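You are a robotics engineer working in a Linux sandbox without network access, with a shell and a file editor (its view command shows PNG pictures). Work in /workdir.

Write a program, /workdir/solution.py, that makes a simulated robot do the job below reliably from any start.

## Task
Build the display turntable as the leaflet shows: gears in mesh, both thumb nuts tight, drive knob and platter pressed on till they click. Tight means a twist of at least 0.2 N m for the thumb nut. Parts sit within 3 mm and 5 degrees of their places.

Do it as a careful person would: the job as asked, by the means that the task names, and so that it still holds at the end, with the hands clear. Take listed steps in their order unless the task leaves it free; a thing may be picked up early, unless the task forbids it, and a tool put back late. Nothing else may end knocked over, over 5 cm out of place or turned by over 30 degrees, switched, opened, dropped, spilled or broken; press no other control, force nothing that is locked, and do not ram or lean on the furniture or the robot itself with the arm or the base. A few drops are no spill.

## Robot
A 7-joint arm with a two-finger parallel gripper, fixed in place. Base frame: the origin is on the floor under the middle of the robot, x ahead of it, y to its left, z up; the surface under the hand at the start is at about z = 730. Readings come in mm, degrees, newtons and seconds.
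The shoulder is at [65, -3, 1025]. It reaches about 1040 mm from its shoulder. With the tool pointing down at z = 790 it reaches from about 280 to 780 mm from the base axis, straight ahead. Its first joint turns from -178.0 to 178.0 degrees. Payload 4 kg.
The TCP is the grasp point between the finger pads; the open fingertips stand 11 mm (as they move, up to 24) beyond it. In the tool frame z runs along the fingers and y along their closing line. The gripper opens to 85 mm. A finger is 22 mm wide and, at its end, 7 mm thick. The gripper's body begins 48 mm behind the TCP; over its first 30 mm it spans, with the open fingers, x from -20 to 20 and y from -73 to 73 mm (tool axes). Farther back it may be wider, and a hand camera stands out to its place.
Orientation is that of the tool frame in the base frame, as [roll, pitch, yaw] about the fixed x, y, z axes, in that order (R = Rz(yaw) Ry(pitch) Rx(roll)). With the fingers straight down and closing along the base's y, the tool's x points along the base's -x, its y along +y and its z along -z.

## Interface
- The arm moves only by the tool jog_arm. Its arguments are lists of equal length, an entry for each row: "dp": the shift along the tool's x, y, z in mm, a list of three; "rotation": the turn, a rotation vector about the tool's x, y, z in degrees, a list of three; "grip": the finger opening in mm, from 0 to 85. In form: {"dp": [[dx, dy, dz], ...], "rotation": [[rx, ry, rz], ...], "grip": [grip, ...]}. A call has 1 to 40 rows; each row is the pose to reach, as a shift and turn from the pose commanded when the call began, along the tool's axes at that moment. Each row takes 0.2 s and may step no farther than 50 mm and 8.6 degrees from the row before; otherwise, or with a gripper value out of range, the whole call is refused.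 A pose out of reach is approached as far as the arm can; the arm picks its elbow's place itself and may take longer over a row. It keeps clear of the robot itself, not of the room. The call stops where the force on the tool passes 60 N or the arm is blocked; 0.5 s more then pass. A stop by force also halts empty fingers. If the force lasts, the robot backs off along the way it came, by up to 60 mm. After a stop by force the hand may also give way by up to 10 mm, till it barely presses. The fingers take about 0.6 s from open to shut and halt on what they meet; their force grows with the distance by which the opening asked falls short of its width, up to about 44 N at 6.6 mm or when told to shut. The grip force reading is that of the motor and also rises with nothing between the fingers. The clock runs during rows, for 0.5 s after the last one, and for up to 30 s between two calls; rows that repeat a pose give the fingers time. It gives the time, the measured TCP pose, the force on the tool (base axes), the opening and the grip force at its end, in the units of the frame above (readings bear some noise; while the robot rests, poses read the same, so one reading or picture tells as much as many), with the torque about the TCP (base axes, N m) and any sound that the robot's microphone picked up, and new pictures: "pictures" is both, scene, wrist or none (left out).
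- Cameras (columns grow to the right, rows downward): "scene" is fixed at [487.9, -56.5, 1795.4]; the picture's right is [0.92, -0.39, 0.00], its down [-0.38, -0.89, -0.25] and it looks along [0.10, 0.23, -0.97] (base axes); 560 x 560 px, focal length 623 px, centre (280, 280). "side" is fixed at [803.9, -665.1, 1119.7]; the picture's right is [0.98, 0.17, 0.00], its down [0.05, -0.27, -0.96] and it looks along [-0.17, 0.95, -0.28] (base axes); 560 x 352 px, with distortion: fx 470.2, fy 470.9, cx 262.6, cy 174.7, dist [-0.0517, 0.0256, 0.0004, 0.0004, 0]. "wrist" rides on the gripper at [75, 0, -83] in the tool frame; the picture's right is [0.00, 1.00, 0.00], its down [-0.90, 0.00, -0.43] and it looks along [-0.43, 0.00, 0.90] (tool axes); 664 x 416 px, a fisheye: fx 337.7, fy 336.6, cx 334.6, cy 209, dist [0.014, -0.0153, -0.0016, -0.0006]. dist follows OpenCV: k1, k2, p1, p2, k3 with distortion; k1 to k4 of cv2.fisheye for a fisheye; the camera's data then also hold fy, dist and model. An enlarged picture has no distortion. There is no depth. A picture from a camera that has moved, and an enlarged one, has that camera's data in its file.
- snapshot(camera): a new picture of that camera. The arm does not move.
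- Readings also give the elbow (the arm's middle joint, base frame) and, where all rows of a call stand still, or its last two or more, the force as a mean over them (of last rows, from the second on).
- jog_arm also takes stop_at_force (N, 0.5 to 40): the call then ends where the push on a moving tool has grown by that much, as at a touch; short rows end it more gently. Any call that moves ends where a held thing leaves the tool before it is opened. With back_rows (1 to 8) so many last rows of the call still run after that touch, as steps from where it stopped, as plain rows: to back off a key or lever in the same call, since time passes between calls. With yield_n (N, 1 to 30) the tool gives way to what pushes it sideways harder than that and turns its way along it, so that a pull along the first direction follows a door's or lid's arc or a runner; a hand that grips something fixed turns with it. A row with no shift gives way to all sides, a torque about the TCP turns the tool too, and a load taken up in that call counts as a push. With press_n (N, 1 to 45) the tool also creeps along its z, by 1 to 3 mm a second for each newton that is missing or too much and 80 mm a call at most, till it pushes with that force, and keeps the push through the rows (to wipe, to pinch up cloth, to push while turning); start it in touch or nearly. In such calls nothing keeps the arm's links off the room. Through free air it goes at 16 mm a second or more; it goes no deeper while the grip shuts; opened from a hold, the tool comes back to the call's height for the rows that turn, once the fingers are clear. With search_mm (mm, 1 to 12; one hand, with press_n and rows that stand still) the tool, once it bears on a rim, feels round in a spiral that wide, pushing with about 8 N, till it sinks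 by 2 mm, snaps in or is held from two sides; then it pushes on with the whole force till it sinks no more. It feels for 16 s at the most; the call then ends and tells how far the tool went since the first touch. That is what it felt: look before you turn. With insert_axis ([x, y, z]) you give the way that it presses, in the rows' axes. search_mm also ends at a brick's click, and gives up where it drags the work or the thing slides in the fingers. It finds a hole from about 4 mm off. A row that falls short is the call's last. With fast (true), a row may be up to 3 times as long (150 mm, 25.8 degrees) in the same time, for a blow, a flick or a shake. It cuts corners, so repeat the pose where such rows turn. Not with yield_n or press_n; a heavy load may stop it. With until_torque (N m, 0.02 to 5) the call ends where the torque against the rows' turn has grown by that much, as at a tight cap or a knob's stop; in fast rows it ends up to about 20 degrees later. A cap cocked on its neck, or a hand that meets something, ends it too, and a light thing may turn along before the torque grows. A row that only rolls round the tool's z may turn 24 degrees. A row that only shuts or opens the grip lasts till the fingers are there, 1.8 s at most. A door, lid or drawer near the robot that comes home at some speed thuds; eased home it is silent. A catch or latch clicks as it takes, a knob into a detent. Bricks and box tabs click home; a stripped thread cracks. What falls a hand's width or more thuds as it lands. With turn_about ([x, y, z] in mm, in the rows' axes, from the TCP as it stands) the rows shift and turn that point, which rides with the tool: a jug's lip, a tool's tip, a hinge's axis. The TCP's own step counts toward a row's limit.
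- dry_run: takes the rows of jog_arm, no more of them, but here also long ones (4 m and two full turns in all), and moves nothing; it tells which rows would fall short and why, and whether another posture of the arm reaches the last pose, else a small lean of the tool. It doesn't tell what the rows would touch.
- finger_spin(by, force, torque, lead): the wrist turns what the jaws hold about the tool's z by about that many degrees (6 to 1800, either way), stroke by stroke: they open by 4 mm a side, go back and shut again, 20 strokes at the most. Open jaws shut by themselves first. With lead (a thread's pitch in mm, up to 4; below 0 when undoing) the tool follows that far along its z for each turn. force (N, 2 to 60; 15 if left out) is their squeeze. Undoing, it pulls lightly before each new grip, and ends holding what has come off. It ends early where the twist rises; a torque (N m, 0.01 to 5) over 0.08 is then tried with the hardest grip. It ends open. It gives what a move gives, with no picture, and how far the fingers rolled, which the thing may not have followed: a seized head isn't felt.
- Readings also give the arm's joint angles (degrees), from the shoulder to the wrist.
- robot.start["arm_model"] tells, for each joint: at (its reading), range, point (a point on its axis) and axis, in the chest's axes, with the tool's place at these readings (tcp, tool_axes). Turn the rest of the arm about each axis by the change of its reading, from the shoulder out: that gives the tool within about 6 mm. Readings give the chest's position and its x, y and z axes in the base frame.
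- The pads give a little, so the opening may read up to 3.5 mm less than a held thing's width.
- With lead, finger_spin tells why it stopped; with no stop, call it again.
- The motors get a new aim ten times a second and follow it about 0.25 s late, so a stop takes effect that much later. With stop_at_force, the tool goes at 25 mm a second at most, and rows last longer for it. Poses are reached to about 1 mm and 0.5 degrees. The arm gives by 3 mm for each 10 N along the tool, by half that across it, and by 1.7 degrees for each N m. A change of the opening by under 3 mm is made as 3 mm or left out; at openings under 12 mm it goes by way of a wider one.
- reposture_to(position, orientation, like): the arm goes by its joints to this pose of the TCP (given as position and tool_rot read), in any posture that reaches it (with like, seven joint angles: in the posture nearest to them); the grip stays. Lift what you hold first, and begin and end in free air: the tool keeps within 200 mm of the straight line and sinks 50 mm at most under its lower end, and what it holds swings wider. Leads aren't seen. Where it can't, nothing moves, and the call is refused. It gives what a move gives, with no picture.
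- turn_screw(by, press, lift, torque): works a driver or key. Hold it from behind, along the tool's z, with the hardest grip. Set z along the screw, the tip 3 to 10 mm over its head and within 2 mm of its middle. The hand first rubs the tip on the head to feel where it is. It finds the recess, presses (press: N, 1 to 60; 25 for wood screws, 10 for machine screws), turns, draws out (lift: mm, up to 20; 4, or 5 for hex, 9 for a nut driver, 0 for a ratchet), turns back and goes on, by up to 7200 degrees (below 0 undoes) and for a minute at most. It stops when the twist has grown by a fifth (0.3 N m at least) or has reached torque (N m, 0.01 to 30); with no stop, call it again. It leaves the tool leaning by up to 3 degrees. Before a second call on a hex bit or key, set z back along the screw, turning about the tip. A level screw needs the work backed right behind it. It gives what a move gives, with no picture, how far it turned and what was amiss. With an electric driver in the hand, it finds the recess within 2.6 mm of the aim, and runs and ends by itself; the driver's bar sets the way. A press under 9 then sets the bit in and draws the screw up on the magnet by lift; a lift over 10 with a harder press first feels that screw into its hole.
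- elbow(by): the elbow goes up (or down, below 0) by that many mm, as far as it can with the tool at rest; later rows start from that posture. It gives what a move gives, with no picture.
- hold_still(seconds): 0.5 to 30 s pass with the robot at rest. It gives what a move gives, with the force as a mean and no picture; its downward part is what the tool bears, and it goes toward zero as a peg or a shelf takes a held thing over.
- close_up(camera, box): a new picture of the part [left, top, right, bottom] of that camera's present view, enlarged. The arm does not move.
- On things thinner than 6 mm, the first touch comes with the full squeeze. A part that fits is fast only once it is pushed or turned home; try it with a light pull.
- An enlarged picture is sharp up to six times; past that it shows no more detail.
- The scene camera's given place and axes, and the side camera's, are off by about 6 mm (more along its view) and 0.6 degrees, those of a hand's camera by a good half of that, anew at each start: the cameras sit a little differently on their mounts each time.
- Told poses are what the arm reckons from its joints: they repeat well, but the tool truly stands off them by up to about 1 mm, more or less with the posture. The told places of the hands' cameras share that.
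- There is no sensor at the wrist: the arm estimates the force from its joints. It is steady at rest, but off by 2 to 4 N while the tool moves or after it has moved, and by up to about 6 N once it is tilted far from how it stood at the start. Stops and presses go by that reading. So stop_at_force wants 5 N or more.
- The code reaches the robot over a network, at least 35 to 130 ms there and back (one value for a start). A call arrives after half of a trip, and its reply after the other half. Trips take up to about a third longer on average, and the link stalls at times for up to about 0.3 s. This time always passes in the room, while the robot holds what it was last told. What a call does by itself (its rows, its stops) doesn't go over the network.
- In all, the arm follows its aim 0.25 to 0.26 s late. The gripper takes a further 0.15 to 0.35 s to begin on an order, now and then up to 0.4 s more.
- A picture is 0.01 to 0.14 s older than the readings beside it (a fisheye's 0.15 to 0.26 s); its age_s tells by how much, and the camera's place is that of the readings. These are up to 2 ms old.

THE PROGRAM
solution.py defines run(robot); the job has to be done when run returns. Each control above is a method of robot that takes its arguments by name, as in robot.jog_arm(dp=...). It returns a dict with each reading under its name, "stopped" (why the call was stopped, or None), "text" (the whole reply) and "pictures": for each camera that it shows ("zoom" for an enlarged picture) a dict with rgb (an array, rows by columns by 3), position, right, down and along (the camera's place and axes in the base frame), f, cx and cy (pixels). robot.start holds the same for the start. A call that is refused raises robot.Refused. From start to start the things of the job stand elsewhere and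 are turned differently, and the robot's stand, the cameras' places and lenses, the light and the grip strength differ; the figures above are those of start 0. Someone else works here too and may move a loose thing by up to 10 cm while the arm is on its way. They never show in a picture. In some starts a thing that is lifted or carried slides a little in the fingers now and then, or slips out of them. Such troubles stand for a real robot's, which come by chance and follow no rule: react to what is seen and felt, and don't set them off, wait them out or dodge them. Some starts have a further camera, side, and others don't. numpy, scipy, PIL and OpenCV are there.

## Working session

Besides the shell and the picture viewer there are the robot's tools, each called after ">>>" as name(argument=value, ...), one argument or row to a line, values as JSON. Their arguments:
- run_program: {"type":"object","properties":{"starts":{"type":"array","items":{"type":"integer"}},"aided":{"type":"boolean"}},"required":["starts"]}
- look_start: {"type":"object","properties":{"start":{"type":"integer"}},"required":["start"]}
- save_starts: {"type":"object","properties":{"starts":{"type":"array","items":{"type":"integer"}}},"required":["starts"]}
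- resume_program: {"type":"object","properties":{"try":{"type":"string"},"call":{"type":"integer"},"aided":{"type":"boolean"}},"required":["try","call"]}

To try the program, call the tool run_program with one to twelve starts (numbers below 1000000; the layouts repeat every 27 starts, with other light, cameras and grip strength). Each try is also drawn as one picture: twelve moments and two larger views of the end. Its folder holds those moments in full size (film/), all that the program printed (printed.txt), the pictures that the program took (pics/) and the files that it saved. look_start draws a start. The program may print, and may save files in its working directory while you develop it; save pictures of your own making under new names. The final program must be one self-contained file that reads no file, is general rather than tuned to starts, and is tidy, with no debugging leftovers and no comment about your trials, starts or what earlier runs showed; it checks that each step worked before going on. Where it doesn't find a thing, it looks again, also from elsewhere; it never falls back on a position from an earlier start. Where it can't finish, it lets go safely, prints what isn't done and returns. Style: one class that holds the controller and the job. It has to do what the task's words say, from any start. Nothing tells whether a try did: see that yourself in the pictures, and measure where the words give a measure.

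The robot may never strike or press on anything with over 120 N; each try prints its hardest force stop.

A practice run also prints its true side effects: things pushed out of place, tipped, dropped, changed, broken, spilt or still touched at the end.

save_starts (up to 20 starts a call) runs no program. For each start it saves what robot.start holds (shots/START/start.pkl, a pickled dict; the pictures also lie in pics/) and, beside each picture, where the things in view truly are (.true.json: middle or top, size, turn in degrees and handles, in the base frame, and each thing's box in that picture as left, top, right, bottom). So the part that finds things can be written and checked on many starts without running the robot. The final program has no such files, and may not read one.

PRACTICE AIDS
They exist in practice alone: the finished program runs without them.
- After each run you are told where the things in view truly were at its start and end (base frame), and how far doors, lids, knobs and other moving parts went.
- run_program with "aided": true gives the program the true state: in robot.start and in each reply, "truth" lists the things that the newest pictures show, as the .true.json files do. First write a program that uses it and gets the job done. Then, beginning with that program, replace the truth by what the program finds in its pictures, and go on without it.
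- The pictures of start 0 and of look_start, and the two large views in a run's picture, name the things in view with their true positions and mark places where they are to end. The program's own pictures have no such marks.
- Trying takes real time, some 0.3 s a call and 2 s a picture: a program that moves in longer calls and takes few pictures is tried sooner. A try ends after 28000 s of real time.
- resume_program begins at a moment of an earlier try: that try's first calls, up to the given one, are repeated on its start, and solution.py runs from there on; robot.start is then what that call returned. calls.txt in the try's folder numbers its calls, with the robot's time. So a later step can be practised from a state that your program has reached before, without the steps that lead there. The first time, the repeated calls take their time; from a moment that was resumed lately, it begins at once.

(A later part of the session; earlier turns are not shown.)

```bash
cd /workdir; cat dev/p3_find.py
```

```text
def level_grid(pose, half, pitch):
    """Points spaced by pitch, as rows by columns, that reach half (x, y) each way in the pose's plane."""
    x, y = np.meshgrid(*(np.arange(-round(side / pitch), round(side / pitch) + 1) * pitch for side in half))
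    return carry(pose, np.dstack([x, y, np.zeros_like(x)]))


def colour_is(name, rgb):
    """Tells for each pixel whether it may be of that colour, whatever the light."""
    red, green, blue = channels = np.moveaxis(np.asarray(rgb, float) + 5, -1, 0)
    most, least = channels.max(axis=0), channels.min(axis=0)
    greenish = green > 1.15 * red
    return {'mat': (green > 1.22 * red) & (green < 1.38 * blue) & (blue < 1.2 * green),
            'white': (least > 70) & (most < 1.38 * least) & ~greenish,
            'yellow': (red < 1.6 * green) & ((green > 1.3 * blue) | (green > 245)) & ~greenish,
            'red': red > 1.35 * green,
            'blue': (blue > 1.25 * red) & (blue > 1.15 * green),
            'dark': (most < 185) & (most < 1.45 * least) & ~greenish,
            'plate': (most < 200) & (most < 1.5 * least) & (green < 1.22 * red),
            'wood': (red > 1.2 * blue) & (red < 1.6 * green),
            'metal': (red > 0.75 * most) & (red < 1.7 * green)}[name]


def find_mat(view, height):
    """The pose of the cutting mat, or None if too little of it shows."""
    points = level_grid(upright((400, 0, height)), (1000, 1200), 3.0)
    green = colour_is('mat', sample(view.smooth, project(view, points))) & in_sight(view, points)
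    green = cv2.morphologyEx(green.astype(np.uint8), cv2.MORPH_OPEN, np.ones((5, 5), np.uint8))
    _, labels, stats, _ = cv2.connectedComponentsWithStats(green)
    patches = points[(green > 0) & (stats[labels, cv2.CC_STAT_AREA] > 600)]
    if not len(patches):
        return None
    middle, size, yaw = cv2.minAreaRect(patches[:, :2].astype(np.float32))
    if np.abs(np.sort(size)[::-1] - 2 * MAT_HALF).max() > 25:
        return None
    yaw += 90 * (size[0] < size[1])
    return upright((*middle, height), heading(middle) - 90 + wrap(yaw - heading(middle) + 90, 180))


def find_leaflet(view, guess, span):
    """The leaflet's fit within span of the guess."""
    poses = [guess @ upright((0, 0, 0), yaw) for yaw in np.linspace(-1, 1, 9) * span / 12]
    pose = snap(view, LEAFLET_EDGES, poses, span, guess[:3, :2].T, step=span / 30)[0]
    return fit(view, LEAFLET_EDGES, pose, (5, 5, 0, 0, 0, 1), (5, 4, 3))


def fit_base(view, body, guess, span, yaws):
    """The base's fit within span of the guess, turned by any of the yaws; the camera's height may be off."""
    poses = [guess @ upright((0, 0, z), yaw) for z in range(-18, 19, 6) for yaw in yaws]
    pose = snap(view, body, poses, span, step=1.0)[0]
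    return fit(view, body, pose, (5, 5, 10, 0.3, 0.3, 1), (3, 2, 1.5, 1, 0.6, 0.5))


def attitudes_of(body, fallen):
    """The ways the body stands, and lies if it may have fallen over, with its middle over the origin."""
    yaws = np.arange(0, 360, 2.5 if body.lines else 10)
    poses = [upright((0, 0, 0), yaw) @ frame(rotation=(tilt, 0, 0))
             for tilt in ({0, 40, 90, *body.topples} if fallen and body.topples else (0,))
             for yaw in (yaws if body.lines or tilt % 180 else (0,))]
    return [shifted(pose, -middle_of(body, pose) * (1, 1, 0) - UP * lowest(body, pose)) for pose in poses]


def spot(view, body, ground, half, fallen=False):
    """The poses on the ground, within half (x, y) of its origin, where the body's edges and colour show best.

    Gives pairs of merit and pose, the best first.
    """
    pitch, storey = 2.5 if body.lines else 1.0, 2 if fallen else 1
    rim = int(max(body.radius, body.height) / pitch) + 2
    points = level_grid(ground, np.add(half, rim * pitch), pitch)
    blur = 0.5 * pitch * pixels_per_mm(view, ground[:3, 3])
    image = cv2.GaussianBlur(view.rgb.astype(np.float32), (0, 0), max(blur, 0.5))
    places = points[rim:-rim, rim:-rim]
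    rows, columns = places.shape[:2]

    @cache
    def layer(z):
        """The picture laid on the plane at that height: its edges in eight directions, then the body's colour."""
        flat = sample(image, project(view, points + UP * z))
        tensor = edge_map(flat, 1.0)
        return ([edge_merit(tensor, *level(22.5 * k)[:2].astype(np.float32)) for k in range(8)]
                + [colour_is(body.colour, flat).astype(np.float32)])

    def mean_over(marks, maps):
        cells = np.rint(marks / (pitch, pitch, storey)).astype(int) + (rim, rim, 0)
        picks = np.unique(cells // (2, 2, 1), axis=0, return_index=True)[1]
        return sum(layer(storey * z)[k][y:y + rows, x:x + columns]
                   for (x, y, z), k in zip(cells[picks], maps[picks])) / len(picks)

    attitudes, merits = attitudes_of(body, fallen), []
    for attitude in attitudes:
        marks, tangents, _ = edges_from(body, carry(inverse(attitude), UP * 1e4))
        tangents, core = tangents @ attitude[:3, :3].T, core_of(body, attitude)
        across = np.rint(np.angle(tangents @ (1j, -1, 0), deg=True) / 22.5).astype(int) % 8
        merits.append(mean_over(carry(attitude, marks), across)
                      + 0.3 * mean_over(core, np.full(len(core), 8)) - 0.3)
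    best, which = np.max(merits, axis=0), np.argmax(merits, axis=0)
    peaks = (best == cv2.dilate(best, np.ones((15, 15), np.uint8))) & (best > 0.05)
    return [(best[peaks][i], upright(places[peaks][i], heading(ground[:3, 0])) @ attitudes[which[peaks][i]])
            for i in np.argsort(-best[peaks])]


def colour_share(view, body, pose):
    """The share of the body's core that the view shows in its colour."""
    points = core_of(body, pose)
    return (colour_is(body.colour, sample(view.smooth, project(view, points)[None])[0]) & in_sight(view, points)).mean()


def likeness(view, body, seen):
    """Between 0 and 1: how well the fitted part is borne out by its colour, its edges and its teeth."""
    if colour_share(view, body, seen.pose) < 0.4:
        return 0.0
    if body.teeth and tilt_of(seen.pose) < 45:
        return min(1.0, 0.5 * seen.support + tooth_phase(view, body, seen.pose)[1])
    return seen.support ** 2 if body.lines else seen.support


def best_fit(view, body, poses, span, directions=((1, 0, 0), (0, 1, 0))):
    """The best fit near any of the poses; it tilts or lifts a standing part only if that fits clearly better."""
    turn = 1 if body.lines else 0
    yaws = np.linspace(-1, 1, 5) * span / 8 if body.lines else (0,)
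    free, fits = ((3, 3, 3, 4, 4, turn), (3, 2, 1.5, 1, 0.6, 0.5)), []
    for pose in poses:
        turned = [pose @ upright((0, 0, 0), yaw) for yaw in yaws]
        pose = snap(view, body, turned, span, directions, max(0.5, span / 24))[0]
        fits.append(fit(view, body, pose, *(((3, 3, 0.4, 0, 0, turn),) if tilt_of(pose) < 12 else free)))
    best = max(fits, key=lambda seen: (seen.support - 0.4) * seen.count)
    freer = fit(view, body, best.pose, *free)
    return freer if freer.support > best.support + 0.04 else best


def cap(half_angle, count):
    """Rotation vectors that tip the vertical to directions spread evenly within half_angle of it."""
    tilts = np.degrees(np.arccos(1 - np.arange(count) / count * (1 - np.cos(np.radians(half_angle)))))
    return [level(137.5 * k) * tilt for k, tilt in enumerate(tilts)]


def fit_tumbled(views, body, guess, span):
    """The best fit, in the last two views, of a part that lies anyhow within span of where the guess shows."""
    view, small = views[-1], body.radius < 50
    sight, across = unit(view.pose[:3, 3] - middle_of(body, guess)), view.pose[:3, :2].T

    def variants(pose, spread, count, lifts):
        middle = middle_of(body, pose)
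        return [frame(middle + sight * lift, pose[:3, :3] @ turn) @ shifted(pose, -middle)
                for turn in cap(spread if small else spread / 5, count) for lift in lifts]

    def fitted(pose):
        for other in views[-2:-1]:
            pose = snap(other, body, variants(pose, 0, 1, range(-40, 41, 2)), 1, step=1.0)[0]
        return fit(view, body, pose, (5, 5, 5, 5, 5, 1 if body.lines else 0), (2, 1.5, 1, 0.6), views[-2:-1])

    def merit(seen):
        return (likeness(view, body, seen) + seen.support - 0.8) * seen.count

    level_pose = upright(middle_of(body, guess) - UP * body.height / 2, heading(guess[:3, 0]))
    fits, unlike = [], []
    for pose in (guess, level_pose):
        fits += map(fitted, snap(view, body, variants(pose, 0, 1, range(-30, 31, 6)), span, across, span / 20)[:6])
    for pose in snap(view, body, variants(level_pose, 180, 140, (-18, 0, 18)), span, across, span / 8):
        if len(unlike) < 8 and all(pose[:3, 2] @ other[:3, 2] < (0.85 if small else 0.99) for other in unlike):
            unlike.append(pose)
            fits.append(fitted(snap(view, body, variants(pose, 18, 14, (-10, 0, 10)), 4.5, across, 1.1)[0]))
    for rank in (0, 1, 2, 0):
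        pose = sorted(fits, key=merit)[-1 - rank].pose
        fits += map(fitted, snap(view, body, variants(pose, 14, 10, range(-24, 25, 6)), 2, across, 0.7)[:2])
    return max(fits, key=merit)


def beyond_mat(mat, point):
    """How far the point lies beyond the mat's edges along its x and y; below zero within them."""
    return np.abs(carry(inverse(mat), point)[:2]) - MAT_HALF


def stands_out(view, point, mat):
    """Tells whether the view has nothing but open mat behind the point."""
    ray = point - view.pose[:3, 3]
    behind = point + ray * (mat[2, 3] - point[2]) / ray[2]
    return beyond_mat(mat, behind).max() < -5 and bool(in_sight(view, behind[None])[0])


def resting_poses(body, pose, mat):
    """The ways a part can rest about there: as it is, on the mat, beside it, or tipped over its edge."""
    if tilt_of(pose) > 25 or pose[2, 3] > mat[2, 3] + 6:
        return [pose]
    flat = upright((*pose[:2, 3], mat[2, 3]), heading(pose[:3, 0]))
    beyond = beyond_mat(mat, flat[:3, 3])
    if beyond.max() < -12:
        return [flat]
    outward = mat[:3, beyond.argmax()] * np.sign(mat[:3, beyond.argmax()] @ (flat - mat)[:3, 3])
    tilts = np.degrees(np.arctan(MAT_THICKNESS / body.radius / np.array([1.0, 1.35, 1.8])))
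    return [flat, shifted(flat, -UP * MAT_THICKNESS)] + [
        frame(flat[:3, 3] - UP * 0.5, np.cross(UP, outward) * tilt) @ upright((0, 0, 0), heading(pose[:3, 0]))
        for tilt in tilts]


def solve_camera(sightings, base):
    """The camera correction and the level base pose that explain all sightings, and the error left."""
    def misses(unknown):
        correction = frame(unknown[:3], unknown[3:6])
        pose = shifted(base @ upright((0, 0, 0), unknown[9]), unknown[6:9])
        errors = []
        for view, seen in sightings:
            moved = view.told @ correction @ inverse(view.pose)
            miss = ((carry(pose, seen.local) - carry(moved, seen.found)) * seen.across).sum(1)
            errors.append(miss * np.sqrt(seen.weight))
        return errors

    prior = 0.3 / np.array([4, 4, 8, 0.4, 0.4, 0.4])
    unknown = np.zeros(10)
    for softness in (5.0, 0.3):
        unknown = least_squares(lambda u: np.concatenate(misses(u) + [u[:6] * prior]), unknown,
                                loss='soft_l1', f_scale=softness).x
    error = max(np.median(np.abs(miss[seen.weight > 0.5])) for miss, (_, seen) in zip(misses(unknown), sightings))
    return frame(unknown[:3], unknown[3:6]), shifted(base @ upright((0, 0, 0), unknown[9]), unknown[6:9]), error
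```

```bash
cd /workdir; sed -n 1,470p dev/p4_robot.py
```

```text
# ---------------------------------------------------------------- the robot and the job

FLY_HEIGHT = 78.0
ATTEMPTS = 7
NUT_TWIST, LEAST_NUT_TWIST = 0.4, 0.25
MOST_PUSH = 42.0
PUSH = 45.0
SURVEY_PLACES = ((-230, -120), (230, -120), (-290, 90), (290, 90), (0, -180))
SURVEY_VIEWS = ((270, 0), (220, 70), (320, -70))


class TurntableBuilder:
    """Drives the robot, keeps track of where things are and builds the turntable.

    Whatever goes wrong in a step raises RuntimeError; the step then starts over from what is seen.
    """

    def __init__(self, robot):
        self.robot = robot
        self.clicked = False
        self.read(robot.start)
        self.aim = self.tool.copy()
        self.grip = 85.0
        self.lenses = dict(robot.start['pictures'])
        self.corrections = {'wrist': np.eye(4), 'scene': np.eye(4)}
        model = robot.start['arm_model']
        shoulder, elbow, wrist = (np.array(model['point'][i]) for i in (1, 3, 5))
        self.shoulder = np.array([*model['point'][0][:2], shoulder[2]]) + robot.start['chest position']
        self.upper_arm, self.forearm = norm(elbow - shoulder), norm(wrist - elbow)
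        self.arm_length, self.hand_length = self.upper_arm + self.forearm, norm(wrist - model['tcp'])
        self.mat = self.leaflet = self.base = self.held = None
        self.loose = []
        self.lost_at = {}
        self.fitted = []
        self.done = []

    # ------------------------------------------------------------ moving

    def read(self, reply):
        self.reply = reply
        self.tool = frame(reply['position'])
        self.tool[:3, :3] = Rotation.from_euler('xyz', reply['tool_rot'], degrees=True).as_matrix()
        self.clicked |= bool(re.search(r'heard:.*(snap|click)', reply.get('text') or ''))
        return reply

    def jog(self, poses, grip=None, **options):
        """Runs the tool through the poses, a row each; tells whether it got through unstopped."""
        self.grip = self.grip if grip is None else float(np.clip(grip, 0, 85))
        through = True
        for first in range(0, len(poses), 40):
            rows = [inverse(self.aim) @ pose for pose in poses[first:first + 40]]
            reply = self.read(self.robot.jog_arm(
                dp=[row[:3, 3].tolist() for row in rows], rotation=[rotation_of(row).tolist() for row in rows],
                grip=[self.grip] * len(rows), **options))
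            through = not reply['stopped'] and 'out of reach' not in reply['text']
            self.aim = self.aim @ rows[-1] if through else self.tool.copy()
            if not through:
                break
        if self.held is not None and self.reply['opening'] < self.held.width - 6:
            kind, self.held, self.grip = self.held.kind, None, 85.0
            self.lost_at[kind] = self.tool[:3, 3]
            raise RuntimeError(f'the {kind} has slipped out of the fingers')
        return through

    def bearing(self, point):
        return heading(point - self.shoulder)

    def roll_of(self, pose):
        """The hand's yaw against the arm's plane, which is about the last joint's angle."""
        return wrap(yaw_and_lean(pose)[0] - self.bearing(pose[:3, 3]))

    def path(self, start, goals, step=35.0, unwind=False):
        """Poses along straight legs; with unwind the hand turns the way round that its last joint allows."""
        joints = self.reply['joint angles']
        roll = joints[6] + joints[4] * np.cos(np.radians(joints[5]))
        roll += wrap(self.roll_of(start) - roll)
        state = np.r_[start[:3, 3], self.bearing(start[:3, 3]) + roll, yaw_and_lean(start)[1]]
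        poses = []
        for goal in goals:
            end = np.r_[goal[:3, 3], self.bearing(goal[:3, 3]) + self.roll_of(goal), yaw_and_lean(goal)[1]]
            change = end - state
            if not unwind:
                change[3] = wrap(change[3])
            count = int(np.ceil(max(norm(change[:3]) / step, (abs(change[3]) + norm(change[4:])) / 7, 0.5)))
            for share in np.arange(1, count + 1) / count:
                between = state + change * share
                poses.append(hand_pose(between[:3], between[3], between[4:]))
            state = state + change
        return poses

    def line_to(self, goal, step=20.0, rest=2, unwind=False, **options):
        return self.jog(self.path(self.aim, [goal], step, unwind) + [goal] * rest, **options)

    def feel_to(self, goal, step):
        """Goes towards the goal till it meets something; tells whether it got there."""
        return self.line_to(goal, step, stop_at_force=9)

        self.jog([self.aim] * 3, grip=opening)

    def reach_to(self, pose):
        """The vector from the shoulder to the wrist when the tool is at the pose."""
        return carry(pose, (0, 0, -self.hand_length)) - self.shoulder

    def reachable(self, pose, spare=8.0):
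        """Tells whether the arm, with its elbow up and its wrist not bent backwards, gets the tool to the pose."""
        reach = self.reach_to(pose)
        span = norm(reach)
        if not 235 < span < self.arm_length - spare or abs(self.roll_of(pose)) > 155:
            return False
        dip = np.arccos((span ** 2 + self.forearm ** 2 - self.upper_arm ** 2) / (2 * span * self.forearm))
        forearm = Rotation.from_euler('ZY', [np.arctan2(reach[1], reach[0]), np.arccos(reach[2] / span) + dip])
        twist, bend, roll = (forearm.inv() * Rotation.from_matrix(pose[:3, :3])).as_euler('ZYZ', degrees=True)
        return (bend < 112 and bend * np.cos(np.radians(twist)) > -5
                and abs(wrap(roll + 180 * (abs(twist) < 90))) < 160)

    def obstacles(self, but=None):
        """The shapes and poses of all that stands about, but for a loose part or the base."""
        found = [(SHAPES[thing.kind], thing.pose) for thing in self.loose if thing is not but]
        if self.base is not None and but is not self.base:
            found.append((assembly(self.fitted), self.base))
        if self.leaflet is not None:
            found += [(LEAFLET_SOLIDS, self.leaflet @ frame(rotation=(-LEAFLET_LEAN, 0, 0))), (ROOM, self.mat)]
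        return found

    def balls(self, opening, cargo=True):
        """The hand and what it holds as balls (x, y, z, radius) in the tool frame."""
        if self.held is None or not cargo:
            return hand_balls(opening)
        hull = SHAPES[self.held.kind].hull
        points = carry(self.held.pose, np.vstack([hull, hull[::2] * (0.5, 0.5, 1)]))
        return np.vstack([hand_balls(opening), np.c_[points, np.ones(len(points))]])

    def clearance(self, poses, opening, but=None, cargo=True, ground=True):
        """The least gap between the obstacles and the hand and forearm at these poses."""
        balls = self.balls(opening, cargo)
        wrists = np.array([carry(pose, (0, 0, -self.hand_length)) for pose in poses])
        points = np.vstack([carry(pose, balls[:, :3]) for pose in poses]
                           + [wrists + unit(self.shoulder - wrists) * (1, 1, 0) * along for along in (70, 140, 210)])
        radii = np.r_[np.tile(balls[:, 3], len(poses)), np.full(3 * len(poses), 50.0)]
        gaps = [distance_to(body, pose, points) - radii for body, pose in self.obstacles(but)]
        if ground:
            gaps.append((points[:, 2] - radii - self.mat[2, 3])[radii > 8])
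        return min(gap.min() for gap in gaps)

    def aloft(self, pose):
        """The pose, raised if need be so that hand and cargo pass over all that stands on the mat."""
        balls = self.balls(self.grip)
        bottom = (carry(pose, balls[:, :3])[:, 2] - balls[:, 3]).min()
        height = max(FLY_HEIGHT, assembly(self.fitted).height + 12)
        return shifted(pose, UP * max(0.0, self.mat[2, 3] + height - bottom))

    def route(self, start, end, opening):
        """The poses of the freest way between two poses aloft."""
        best = None
        for back, up in ((0, 0), (0, 40), (60, 0), (60, 40), (120, 20), (180, 40), (240, 60)):
            for shares in ((0, 1), (1, 0), (1, 1)) if back else ((1, 1),):
                detour = [shifted(pose, UP * up - self.mat[:3, 1] * back * share)
                          for pose, share in zip((start, end), shares)]
                poses = self.path(start, detour + [end] if back or up else [end], 18 if self.held else 35, True)
                spans = norm([self.reach_to(pose) for pose in poses], axis=1)
                merit = min(self.clearance(poses, opening), 14) - 0.01 * (back + up)
                merit -= 30 * (spans.max() > self.arm_length - 2 or spans.min() < 228)
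                if best is None or merit > best[0]:
                    best = merit, poses
            if best[0] > 11:
                break
        if best[0] < 0:
            raise RuntimeError('there is no free way for the hand')
        return best[1]

    def travel(self, goal, grip=None):
        """Takes the hand up, across by a free route and down to the goal."""
        if abs(self.reply['joint angles'][2]) > 35 and abs(self.reply['joint angles'][5]) > 20:
            self.read(self.robot.elbow(by=300))
            self.aim = self.tool.copy()
        opening = max(self.reply['opening'], self.grip if grip is None else grip)
        start, end = self.aloft(self.aim), self.aloft(goal)
        rise = self.path(self.aim, [start], 15) if start[2, 3] > self.aim[2, 3] + 0.1 else []
        sink = self.path(end, [goal], 20) if end[2, 3] > goal[2, 3] + 0.1 else []
        if not self.jog(rise + self.route(start, end, opening) + sink + [goal] * 3, grip):
            raise RuntimeError('the arm has not got where it was sent')
        error = inverse(self.aim) @ self.tool
        if norm(error[:3, 3]) > 0.7 or norm(rotation_of(error)) > 0.4:
            self.aim = self.tool.copy()

    def stand_aside(self, bearing):
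        """Swings the hand, high and close to the robot, round to the bearing."""
        now, roll = self.bearing(self.aim[:3, 3]), np.clip(self.roll_of(self.aim), -120, 120)
        bearings = np.linspace(now, bearing, 2 + int(abs(bearing - now) / 20))
        goals = [hand_pose(self.shoulder + level(each) * 380 + UP * 20, each + roll) for each in bearings]
        self.jog(self.path(self.aim, goals, unwind=True) + goals[-1:] * 2)

    # ------------------------------------------------------------ looking

    def view_of(self, picture, camera, but):
        """The picture with all that may hide things in it."""
        view = make_view(picture, self.corrections[camera])
        view.screens = self.obstacles(but) + [(hand_shape(self.reply['opening']), self.tool)]
        if self.held is not None and but is not self.held:
            view.screens.append((SHAPES[self.held.kind], self.tool @ self.held.pose))
        return view

    def snapshot(self, camera='wrist', but=None):
        return self.view_of(self.robot.snapshot(camera=camera)['pictures'][camera], camera, but)

    def close_up(self, point, radius, camera='wrist', but=None):
        """An enlarged view of what lies within the radius of the point."""
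        wide = make_view(self.lenses[camera], self.corrections[camera])
        if camera == 'wrist':
            wide.pose = self.tool @ CAMERA_POSE @ self.corrections[camera]
        size = np.array(wide.rgb.shape[1::-1])
        half = max(radius * pixels_per_mm(wide, point), size[0] / 12)
        centre = np.clip(project(wide, point), 20, size - 20)
        box = np.r_[np.maximum(centre - half, 0), np.minimum(centre + half, size)]
        reply = self.robot.close_up(camera=camera, box=[int(edge) for edge in box])
        return self.view_of(reply['pictures']['zoom'], camera, but)

    def go_and_face(self, point, distance, yaw, lean=(0, 0, 0)):
        """Puts the wrist camera at that distance from the point, as near as it can to that attitude.

        Tells whether there was a place for it.
        """
        bearing = self.bearing(point)
        options = sorted((abs(tilt) + abs(twist) / 2, tilt, twist)
                         for tilt in range(-20, 61, 10) for twist in (0, -25, 25, -50, 50))
        for _, tilt, twist in options:
            pose = hand_pose((0, 0, 0), yaw + twist, lean + lean_towards(bearing, tilt))
            pose = shifted(pose, point - carry(pose @ CAMERA_POSE, (0, -0.22 * distance, 0.975 * distance)))
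            if self.reachable(pose) and self.clearance([pose], 85) > 25:
                self.travel(pose)
                return True
        return False

    def get_bearings(self):
        """Finds the mat, the leaflet and the base; if need be with the arm out of the scene camera's way."""
        camera = self.lenses['scene']
        sight = np.array(camera['along'])
        ahead = self.bearing(camera['position'] + sight * (BENCH_TOP - camera['position'][2]) / sight[2])
        side = 1 if self.bearing(self.tool[:3, 3]) > ahead else -1
        for aside in (None, 60 * side, -60 * side, 0):
            if aside is not None:
                self.stand_aside(ahead + aside)
            if aside == 0:
                self.line_to(hand_pose(self.aim[:3, 3] + UP * 120, ahead, lean_towards(ahead, 45)), unwind=True)
            if self.find_bench('wrist' if aside == 0 else 'scene') and self.calibrate():
                return
        raise LookupError('the mat, the leaflet and the base are not to be made out')

    def find_bench(self, camera):
        """Tells whether the camera shows the mat, the leaflet and the base."""
        self.leaflet = self.base = None
        view = self.snapshot(camera)
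        self.mat = find_mat(view, BENCH_TOP + MAT_THICKNESS)
        if self.mat is None:
            return False
        leaflet = find_leaflet(view, self.mat @ frame((0, 40, 0)), 90)
        self.note('bench', self.mat, leaflet)
        self.leaflet = leaflet.pose
        return leaflet.support > 0.4 and self.find_base(camera, self.mat, MAT_HALF)

    def find_base(self, camera, ground, half):
        """Looks for the base within half (x, y) of the ground pose; tells whether it is there."""
        body, wide = assembly(self.fitted), self.snapshot(camera, self.base)
        places = (pose for _, pose in spot(wide, body, ground, half)
                  if in_sight(wide, carry(pose, body.core)).mean() > 0.6)
        for pose in islice(places, 4):
            view = self.close_up(carry(pose, UP * 20), 150, camera, self.base)
            seen = fit_base(view, body, pose, 10, (-2.5, -1.2, 0, 1.2, 2.5, 177.5, 178.8, 180, 181.2, 182.5))
            self.note('find base', camera, seen)
            if seen.support > (0.5 if self.fitted else 0.7):
                self.base = upright((*seen.pose[:2, 3], ground[2, 3]), heading(seen.pose[:3, 0]))
                return True
        return False

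    def facing(self):
        """The heading square to the base that points away from the robot."""
        bearing = self.bearing(self.base[:3, 3])
        return bearing + wrap(heading(self.base[:3, 1]) - bearing, 180)

    def calibrate(self):
        """Measures the wrist camera's error and the base's pose from views of the base; tells whether they agree."""
        body, guess, sightings, misses = assembly([]), self.base, [], 0
        for turn, tilt in ((0, 0), (0, 25), (60, 25), (100, 0), (0, -25), (-60, -25), (-100, 0)):
            middle = carry(self.base, UP * 20)
            if misses < 2 and self.go_and_face(middle, 240, self.facing() + turn,
                                               lean_towards(self.bearing(middle) + 90, tilt)):
                view = self.close_up(middle, 150, but=self.base)
                seen = fit_base(view, body, self.base, *((16, (0,)) if sightings else (36, (0, -1.2, 1.2))))
                self.note('calibration view', turn, tilt, seen)
                misses += seen.support < 0.75
                if seen.support >= 0.75:
                    self.base = upright((*seen.pose[:2, 3], guess[2, 3]), heading(seen.pose[:3, 0]))
                    sightings.append((view, seen))
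        if len(sightings) < 4:
            return False
        correction, base, error = solve_camera(sightings, self.base)
        self.note('calibrated', correction, rotation_of(correction), base, error)
        if error < 0.5:
            self.corrections['wrist'], self.base = correction, base
            self.mat, self.leaflet = (shifted(pose, base[:3, 3] - guess[:3, 3]) for pose in (self.mat, self.leaflet))
        return error < 0.5

    def measure_leaflet(self):
        """Measures the leaflet with the wrist camera, so that the hand can work close beside it."""
        foot = self.leaflet[:3, 3]
        if self.go_and_face(foot, 300, heading(self.leaflet[:3, 1]), lean_towards(self.bearing(foot), 20)):
            view = self.snapshot()
            view.screens = view.screens[-1:]
            seen = find_leaflet(view, self.leaflet, 24)
            self.note('leaflet', seen)
            if seen.support > 0.4:
                self.leaflet = seen.pose

    def measure_base(self, step):
        """Measures the base about the step's place; gives that view."""
        body = assembly(self.fitted)
        whole = step.kind == 'bridge bar'
        view = self.close_up(carry(self.base, (step.x, 0, 25)), 140 if whole else 75, but=self.base)
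        seen = fit(view, body, snap(view, body, [self.base], 3)[0], (3, 3, 0, 0, 0, 1 if whole else 0.05))
        self.note('base', seen)
        if seen.support > 0.45:
            self.base = seen.pose
            view.screens.append((body, self.base))
            return view
        for turn in (0, 70, -70):
            if (self.go_and_face(self.base[:3, 3], 300, self.facing() + turn)
                    and self.find_base('wrist', self.base, (130, 130))):
                raise RuntimeError('the base has been moved')
        raise RuntimeError('the base is not to be seen')

    def measure_part(self, kind, poses, span, but=None):
        """Measures a part in a close-up; gives its pose, or None if it is not within span of the poses.

        A gear's pose has a tooth on its x axis.
        """
        body = SHAPES[kind]
        view = self.close_up(middle_of(body, poses[0]), body.radius + body.height / 3 + span + 6, but=but)
        seen = best_fit(view, body, poses + [flipped(body, poses[0])] * (180 in body.topples), span)
        self.note('part', kind, seen, colour_share(view, body, seen.pose), likeness(view, body, seen))
        if likeness(view, body, seen) < 0.66:
            return None
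        if body.teeth and tilt_of(seen.pose) < 45:
            phase = tooth_phase(view, body, seen.pose)[0]
            return seen.pose @ upright((0, 0, 0), wrap(phase - heading(seen.pose[:3, 0]), 360 / body.teeth))
        return seen.pose

    def measure_held(self):
        """Measures how the part sits in the fingers."""
        body = SHAPES[self.held.kind]
        pose = self.tool @ self.held.pose
        if body.lines:
            view = self.close_up(carry(self.tool, (35, 0, 22)), 85)
        else:
            view = self.close_up(middle_of(body, pose), body.radius + body.height / 3 + 14)
        view.screens = [(hand_shape(self.held.width), self.tool)]
        seen = best_fit(view, body, [shifted(pose, -UP * slide) for slide in (0, 3, 6, 9)], 2, self.tool[:3, :2].T)
        self.note('held', self.held.kind, seen, inverse(self.tool) @ seen.pose, self.held.pose)
        if seen.support < 0.55:
            raise RuntimeError(f'the {self.held.kind} is not to be made out in the fingers')
        self.held.pose = inverse(self.tool) @ seen.pose

    def missing(self, kind):
        """How many parts of the kind are neither built in, nor in the hand, nor known to lie somewhere."""
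        return sum(step.kind == kind for step in STEPS) - sum(
            thing is not None and thing.kind == kind for thing in self.fitted + self.loose + [self.held])

    def is_vacant(self, body, pose):
        """Tells whether nothing known stands where the part is thought to be."""
        inner = carry(pose, 0.6 * body.hull + 0.4 * body.hull.mean(axis=0))
        return min(distance_to(*obstacle, inner).min() for obstacle in self.obstacles()) > 0.5

    def is_at_rest(self, body, pose):
        """Tells whether the part, so posed, bears on the mat or on something known."""
        hull = carry(pose, body.hull)
        gaps = [distance_to(*obstacle, hull).min() for obstacle in self.obstacles()]
        return self.is_vacant(body, pose) and -6 < min(*gaps, hull[:, 2].min() - self.mat[2, 3]) < 4

    def likely_places(self, view, body, grounds, fallen=False):
        """The free places on the grounds, each a pose and a reach, that look most like the part."""
        found = [each for ground in grounds for each in spot(view, body, *ground, fallen)]
        if fallen:
            found = [(merit + 0.2 * stands_out(view, middle_of(body, pose), self.mat), pose)
                     for merit, pose in found if beyond_mat(self.mat, pose[:3, 3]).max() < 60]
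        pixels = []
        for _, pose in sorted(found, key=lambda each: -each[0]):
            pixel = project(view, middle_of(body, pose))
            if (all(norm(pixel - other) > 12 for other in pixels)
                    and colour_share(view, body, pose) > 0.4 and self.is_vacant(body, pose)):
                pixels.append(pixel)
                yield pose

    def note_standing(self, view, kind, ground):
        """Notes each new part of the kind that the view shows on the ground and that a close-up bears out."""
        body = SHAPES[kind]
        for rank, pose in enumerate(islice(self.likely_places(view, body, [ground]), 4)):
            seen = best_fit(view, body, resting_poses(body, pose, self.mat), 5)
            if likeness(view, body, seen) < (0.35 if self.missing(kind) and body.teeth and not rank else 0.55):
                continue
            self.note('candidate', kind, seen, likeness(view, body, seen))
            pose = self.measure_part(kind, [seen.pose] + resting_poses(body, seen.pose, self.mat), 4)
            if pose is None or not self.is_vacant(body, pose):
                continue
            if not self.missing(kind):
                self.forget(min((thing for thing in self.loose if thing.kind == kind),
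                                key=lambda thing: norm(thing.pose[:3, 3] - pose[:3, 3])))
            self.loose.append(SimpleNamespace(kind=kind, pose=pose))
            if not self.missing(kind):
                return

    def glance(self, body, views, guess):
        """Adds a close-up of a part that lies anyhow about the guess to the views; gives its fit and its likeness."""
        views.append(self.close_up(middle_of(body, guess), body.radius + body.height / 3 + 26))
        seen = fit_tumbled(views, body, guess, 20)
        self.note('glance', len(views), seen, middle_of(body, seen.pose), tilt_of(seen.pose), colour_share(views[-1], body, seen.pose))
        return seen.pose, likeness(views[-1], body, seen)

    def note_fallen(self, view, kind, ground):
        """Notes a part of the kind that lies anyhow, also on top of things, if views from two sides agree on it."""
        body, grounds, leads = SHAPES[kind], [ground], []
        if norm((ground[0] - self.base)[:2, 3]) < 250:
            grounds += [(self.base @ frame(UP * z), PLATE_HALF + 0.8 * body.radius) for z in (PLATE_TOP, 26, 46)]
        for guess in islice(self.likely_places(view, body, grounds, True), 5):
            views = []
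            leads.append((*self.glance(body, views, guess), views))
        for pose, like, views in sorted(leads, key=lambda lead: -lead[1])[:2]:
            for turn in (60, -60, 0):
                middle = middle_of(body, pose)
                yaw = self.bearing(middle) + turn
                if like > 0.5 and self.go_and_face(middle, 190, yaw, lean_towards(yaw, 10)):
                    pose, like = self.glance(body, views, pose)
                    if like > 0.8 and self.is_at_rest(body, pose):
                        self.loose.append(SimpleNamespace(kind=kind, pose=pose))
                        return

    def look_around(self, centre, half, kinds, dropped=None):
        """Looks for parts of these kinds within half of the centre; the dropped kind may lie anyhow."""
        view = self.snapshot()
        ground = upright((*centre[:2], self.mat[2, 3]), heading(self.mat[:3, 0])), (half, half)
        for kind in kinds:
            self.note_standing(view, kind, ground)
        if dropped and self.missing(dropped):
            self.note_fallen(view, dropped, ground)

    def forget(self, thing):
        self.loose = [other for other in self.loose if other is not thing]

    def lose(self, thing):
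        """Gives up what was known of the part, but for where to begin looking for it."""
        self.forget(thing)
        self.lost_at[thing.kind] = thing.pose[:3, 3]

    def survey(self, places, views, dropped=None):
        """Looks at one place after another till no part is missing, or none of the dropped kind."""
        for distance, turn in views:
            for place in sorted(places, key=lambda place: norm(place - self.tool[:3, 3])):
                kinds = [kind for kind in SHAPES if self.missing(kind)]
                if not kinds or dropped and dropped not in kinds:
                    return
                if self.go_and_face(place, distance, self.bearing(place) + turn):
                    self.look_around(place, 220, kinds, dropped)

    def mat_places(self):
        return [carry(self.mat, (x, y, 0)) for x, y in SURVEY_PLACES]

    def search(self, kind):
        """Looks for a missing part from several sides: where it went missing, then all over the mat."""
        if kind in self.lost_at:
            self.survey([np.r_[self.lost_at.pop(kind)[:2], self.mat[2, 3]]], SURVEY_VIEWS, kind)
        self.survey(self.mat_places() + [self.base[:3, 3]], SURVEY_VIEWS, kind)
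```

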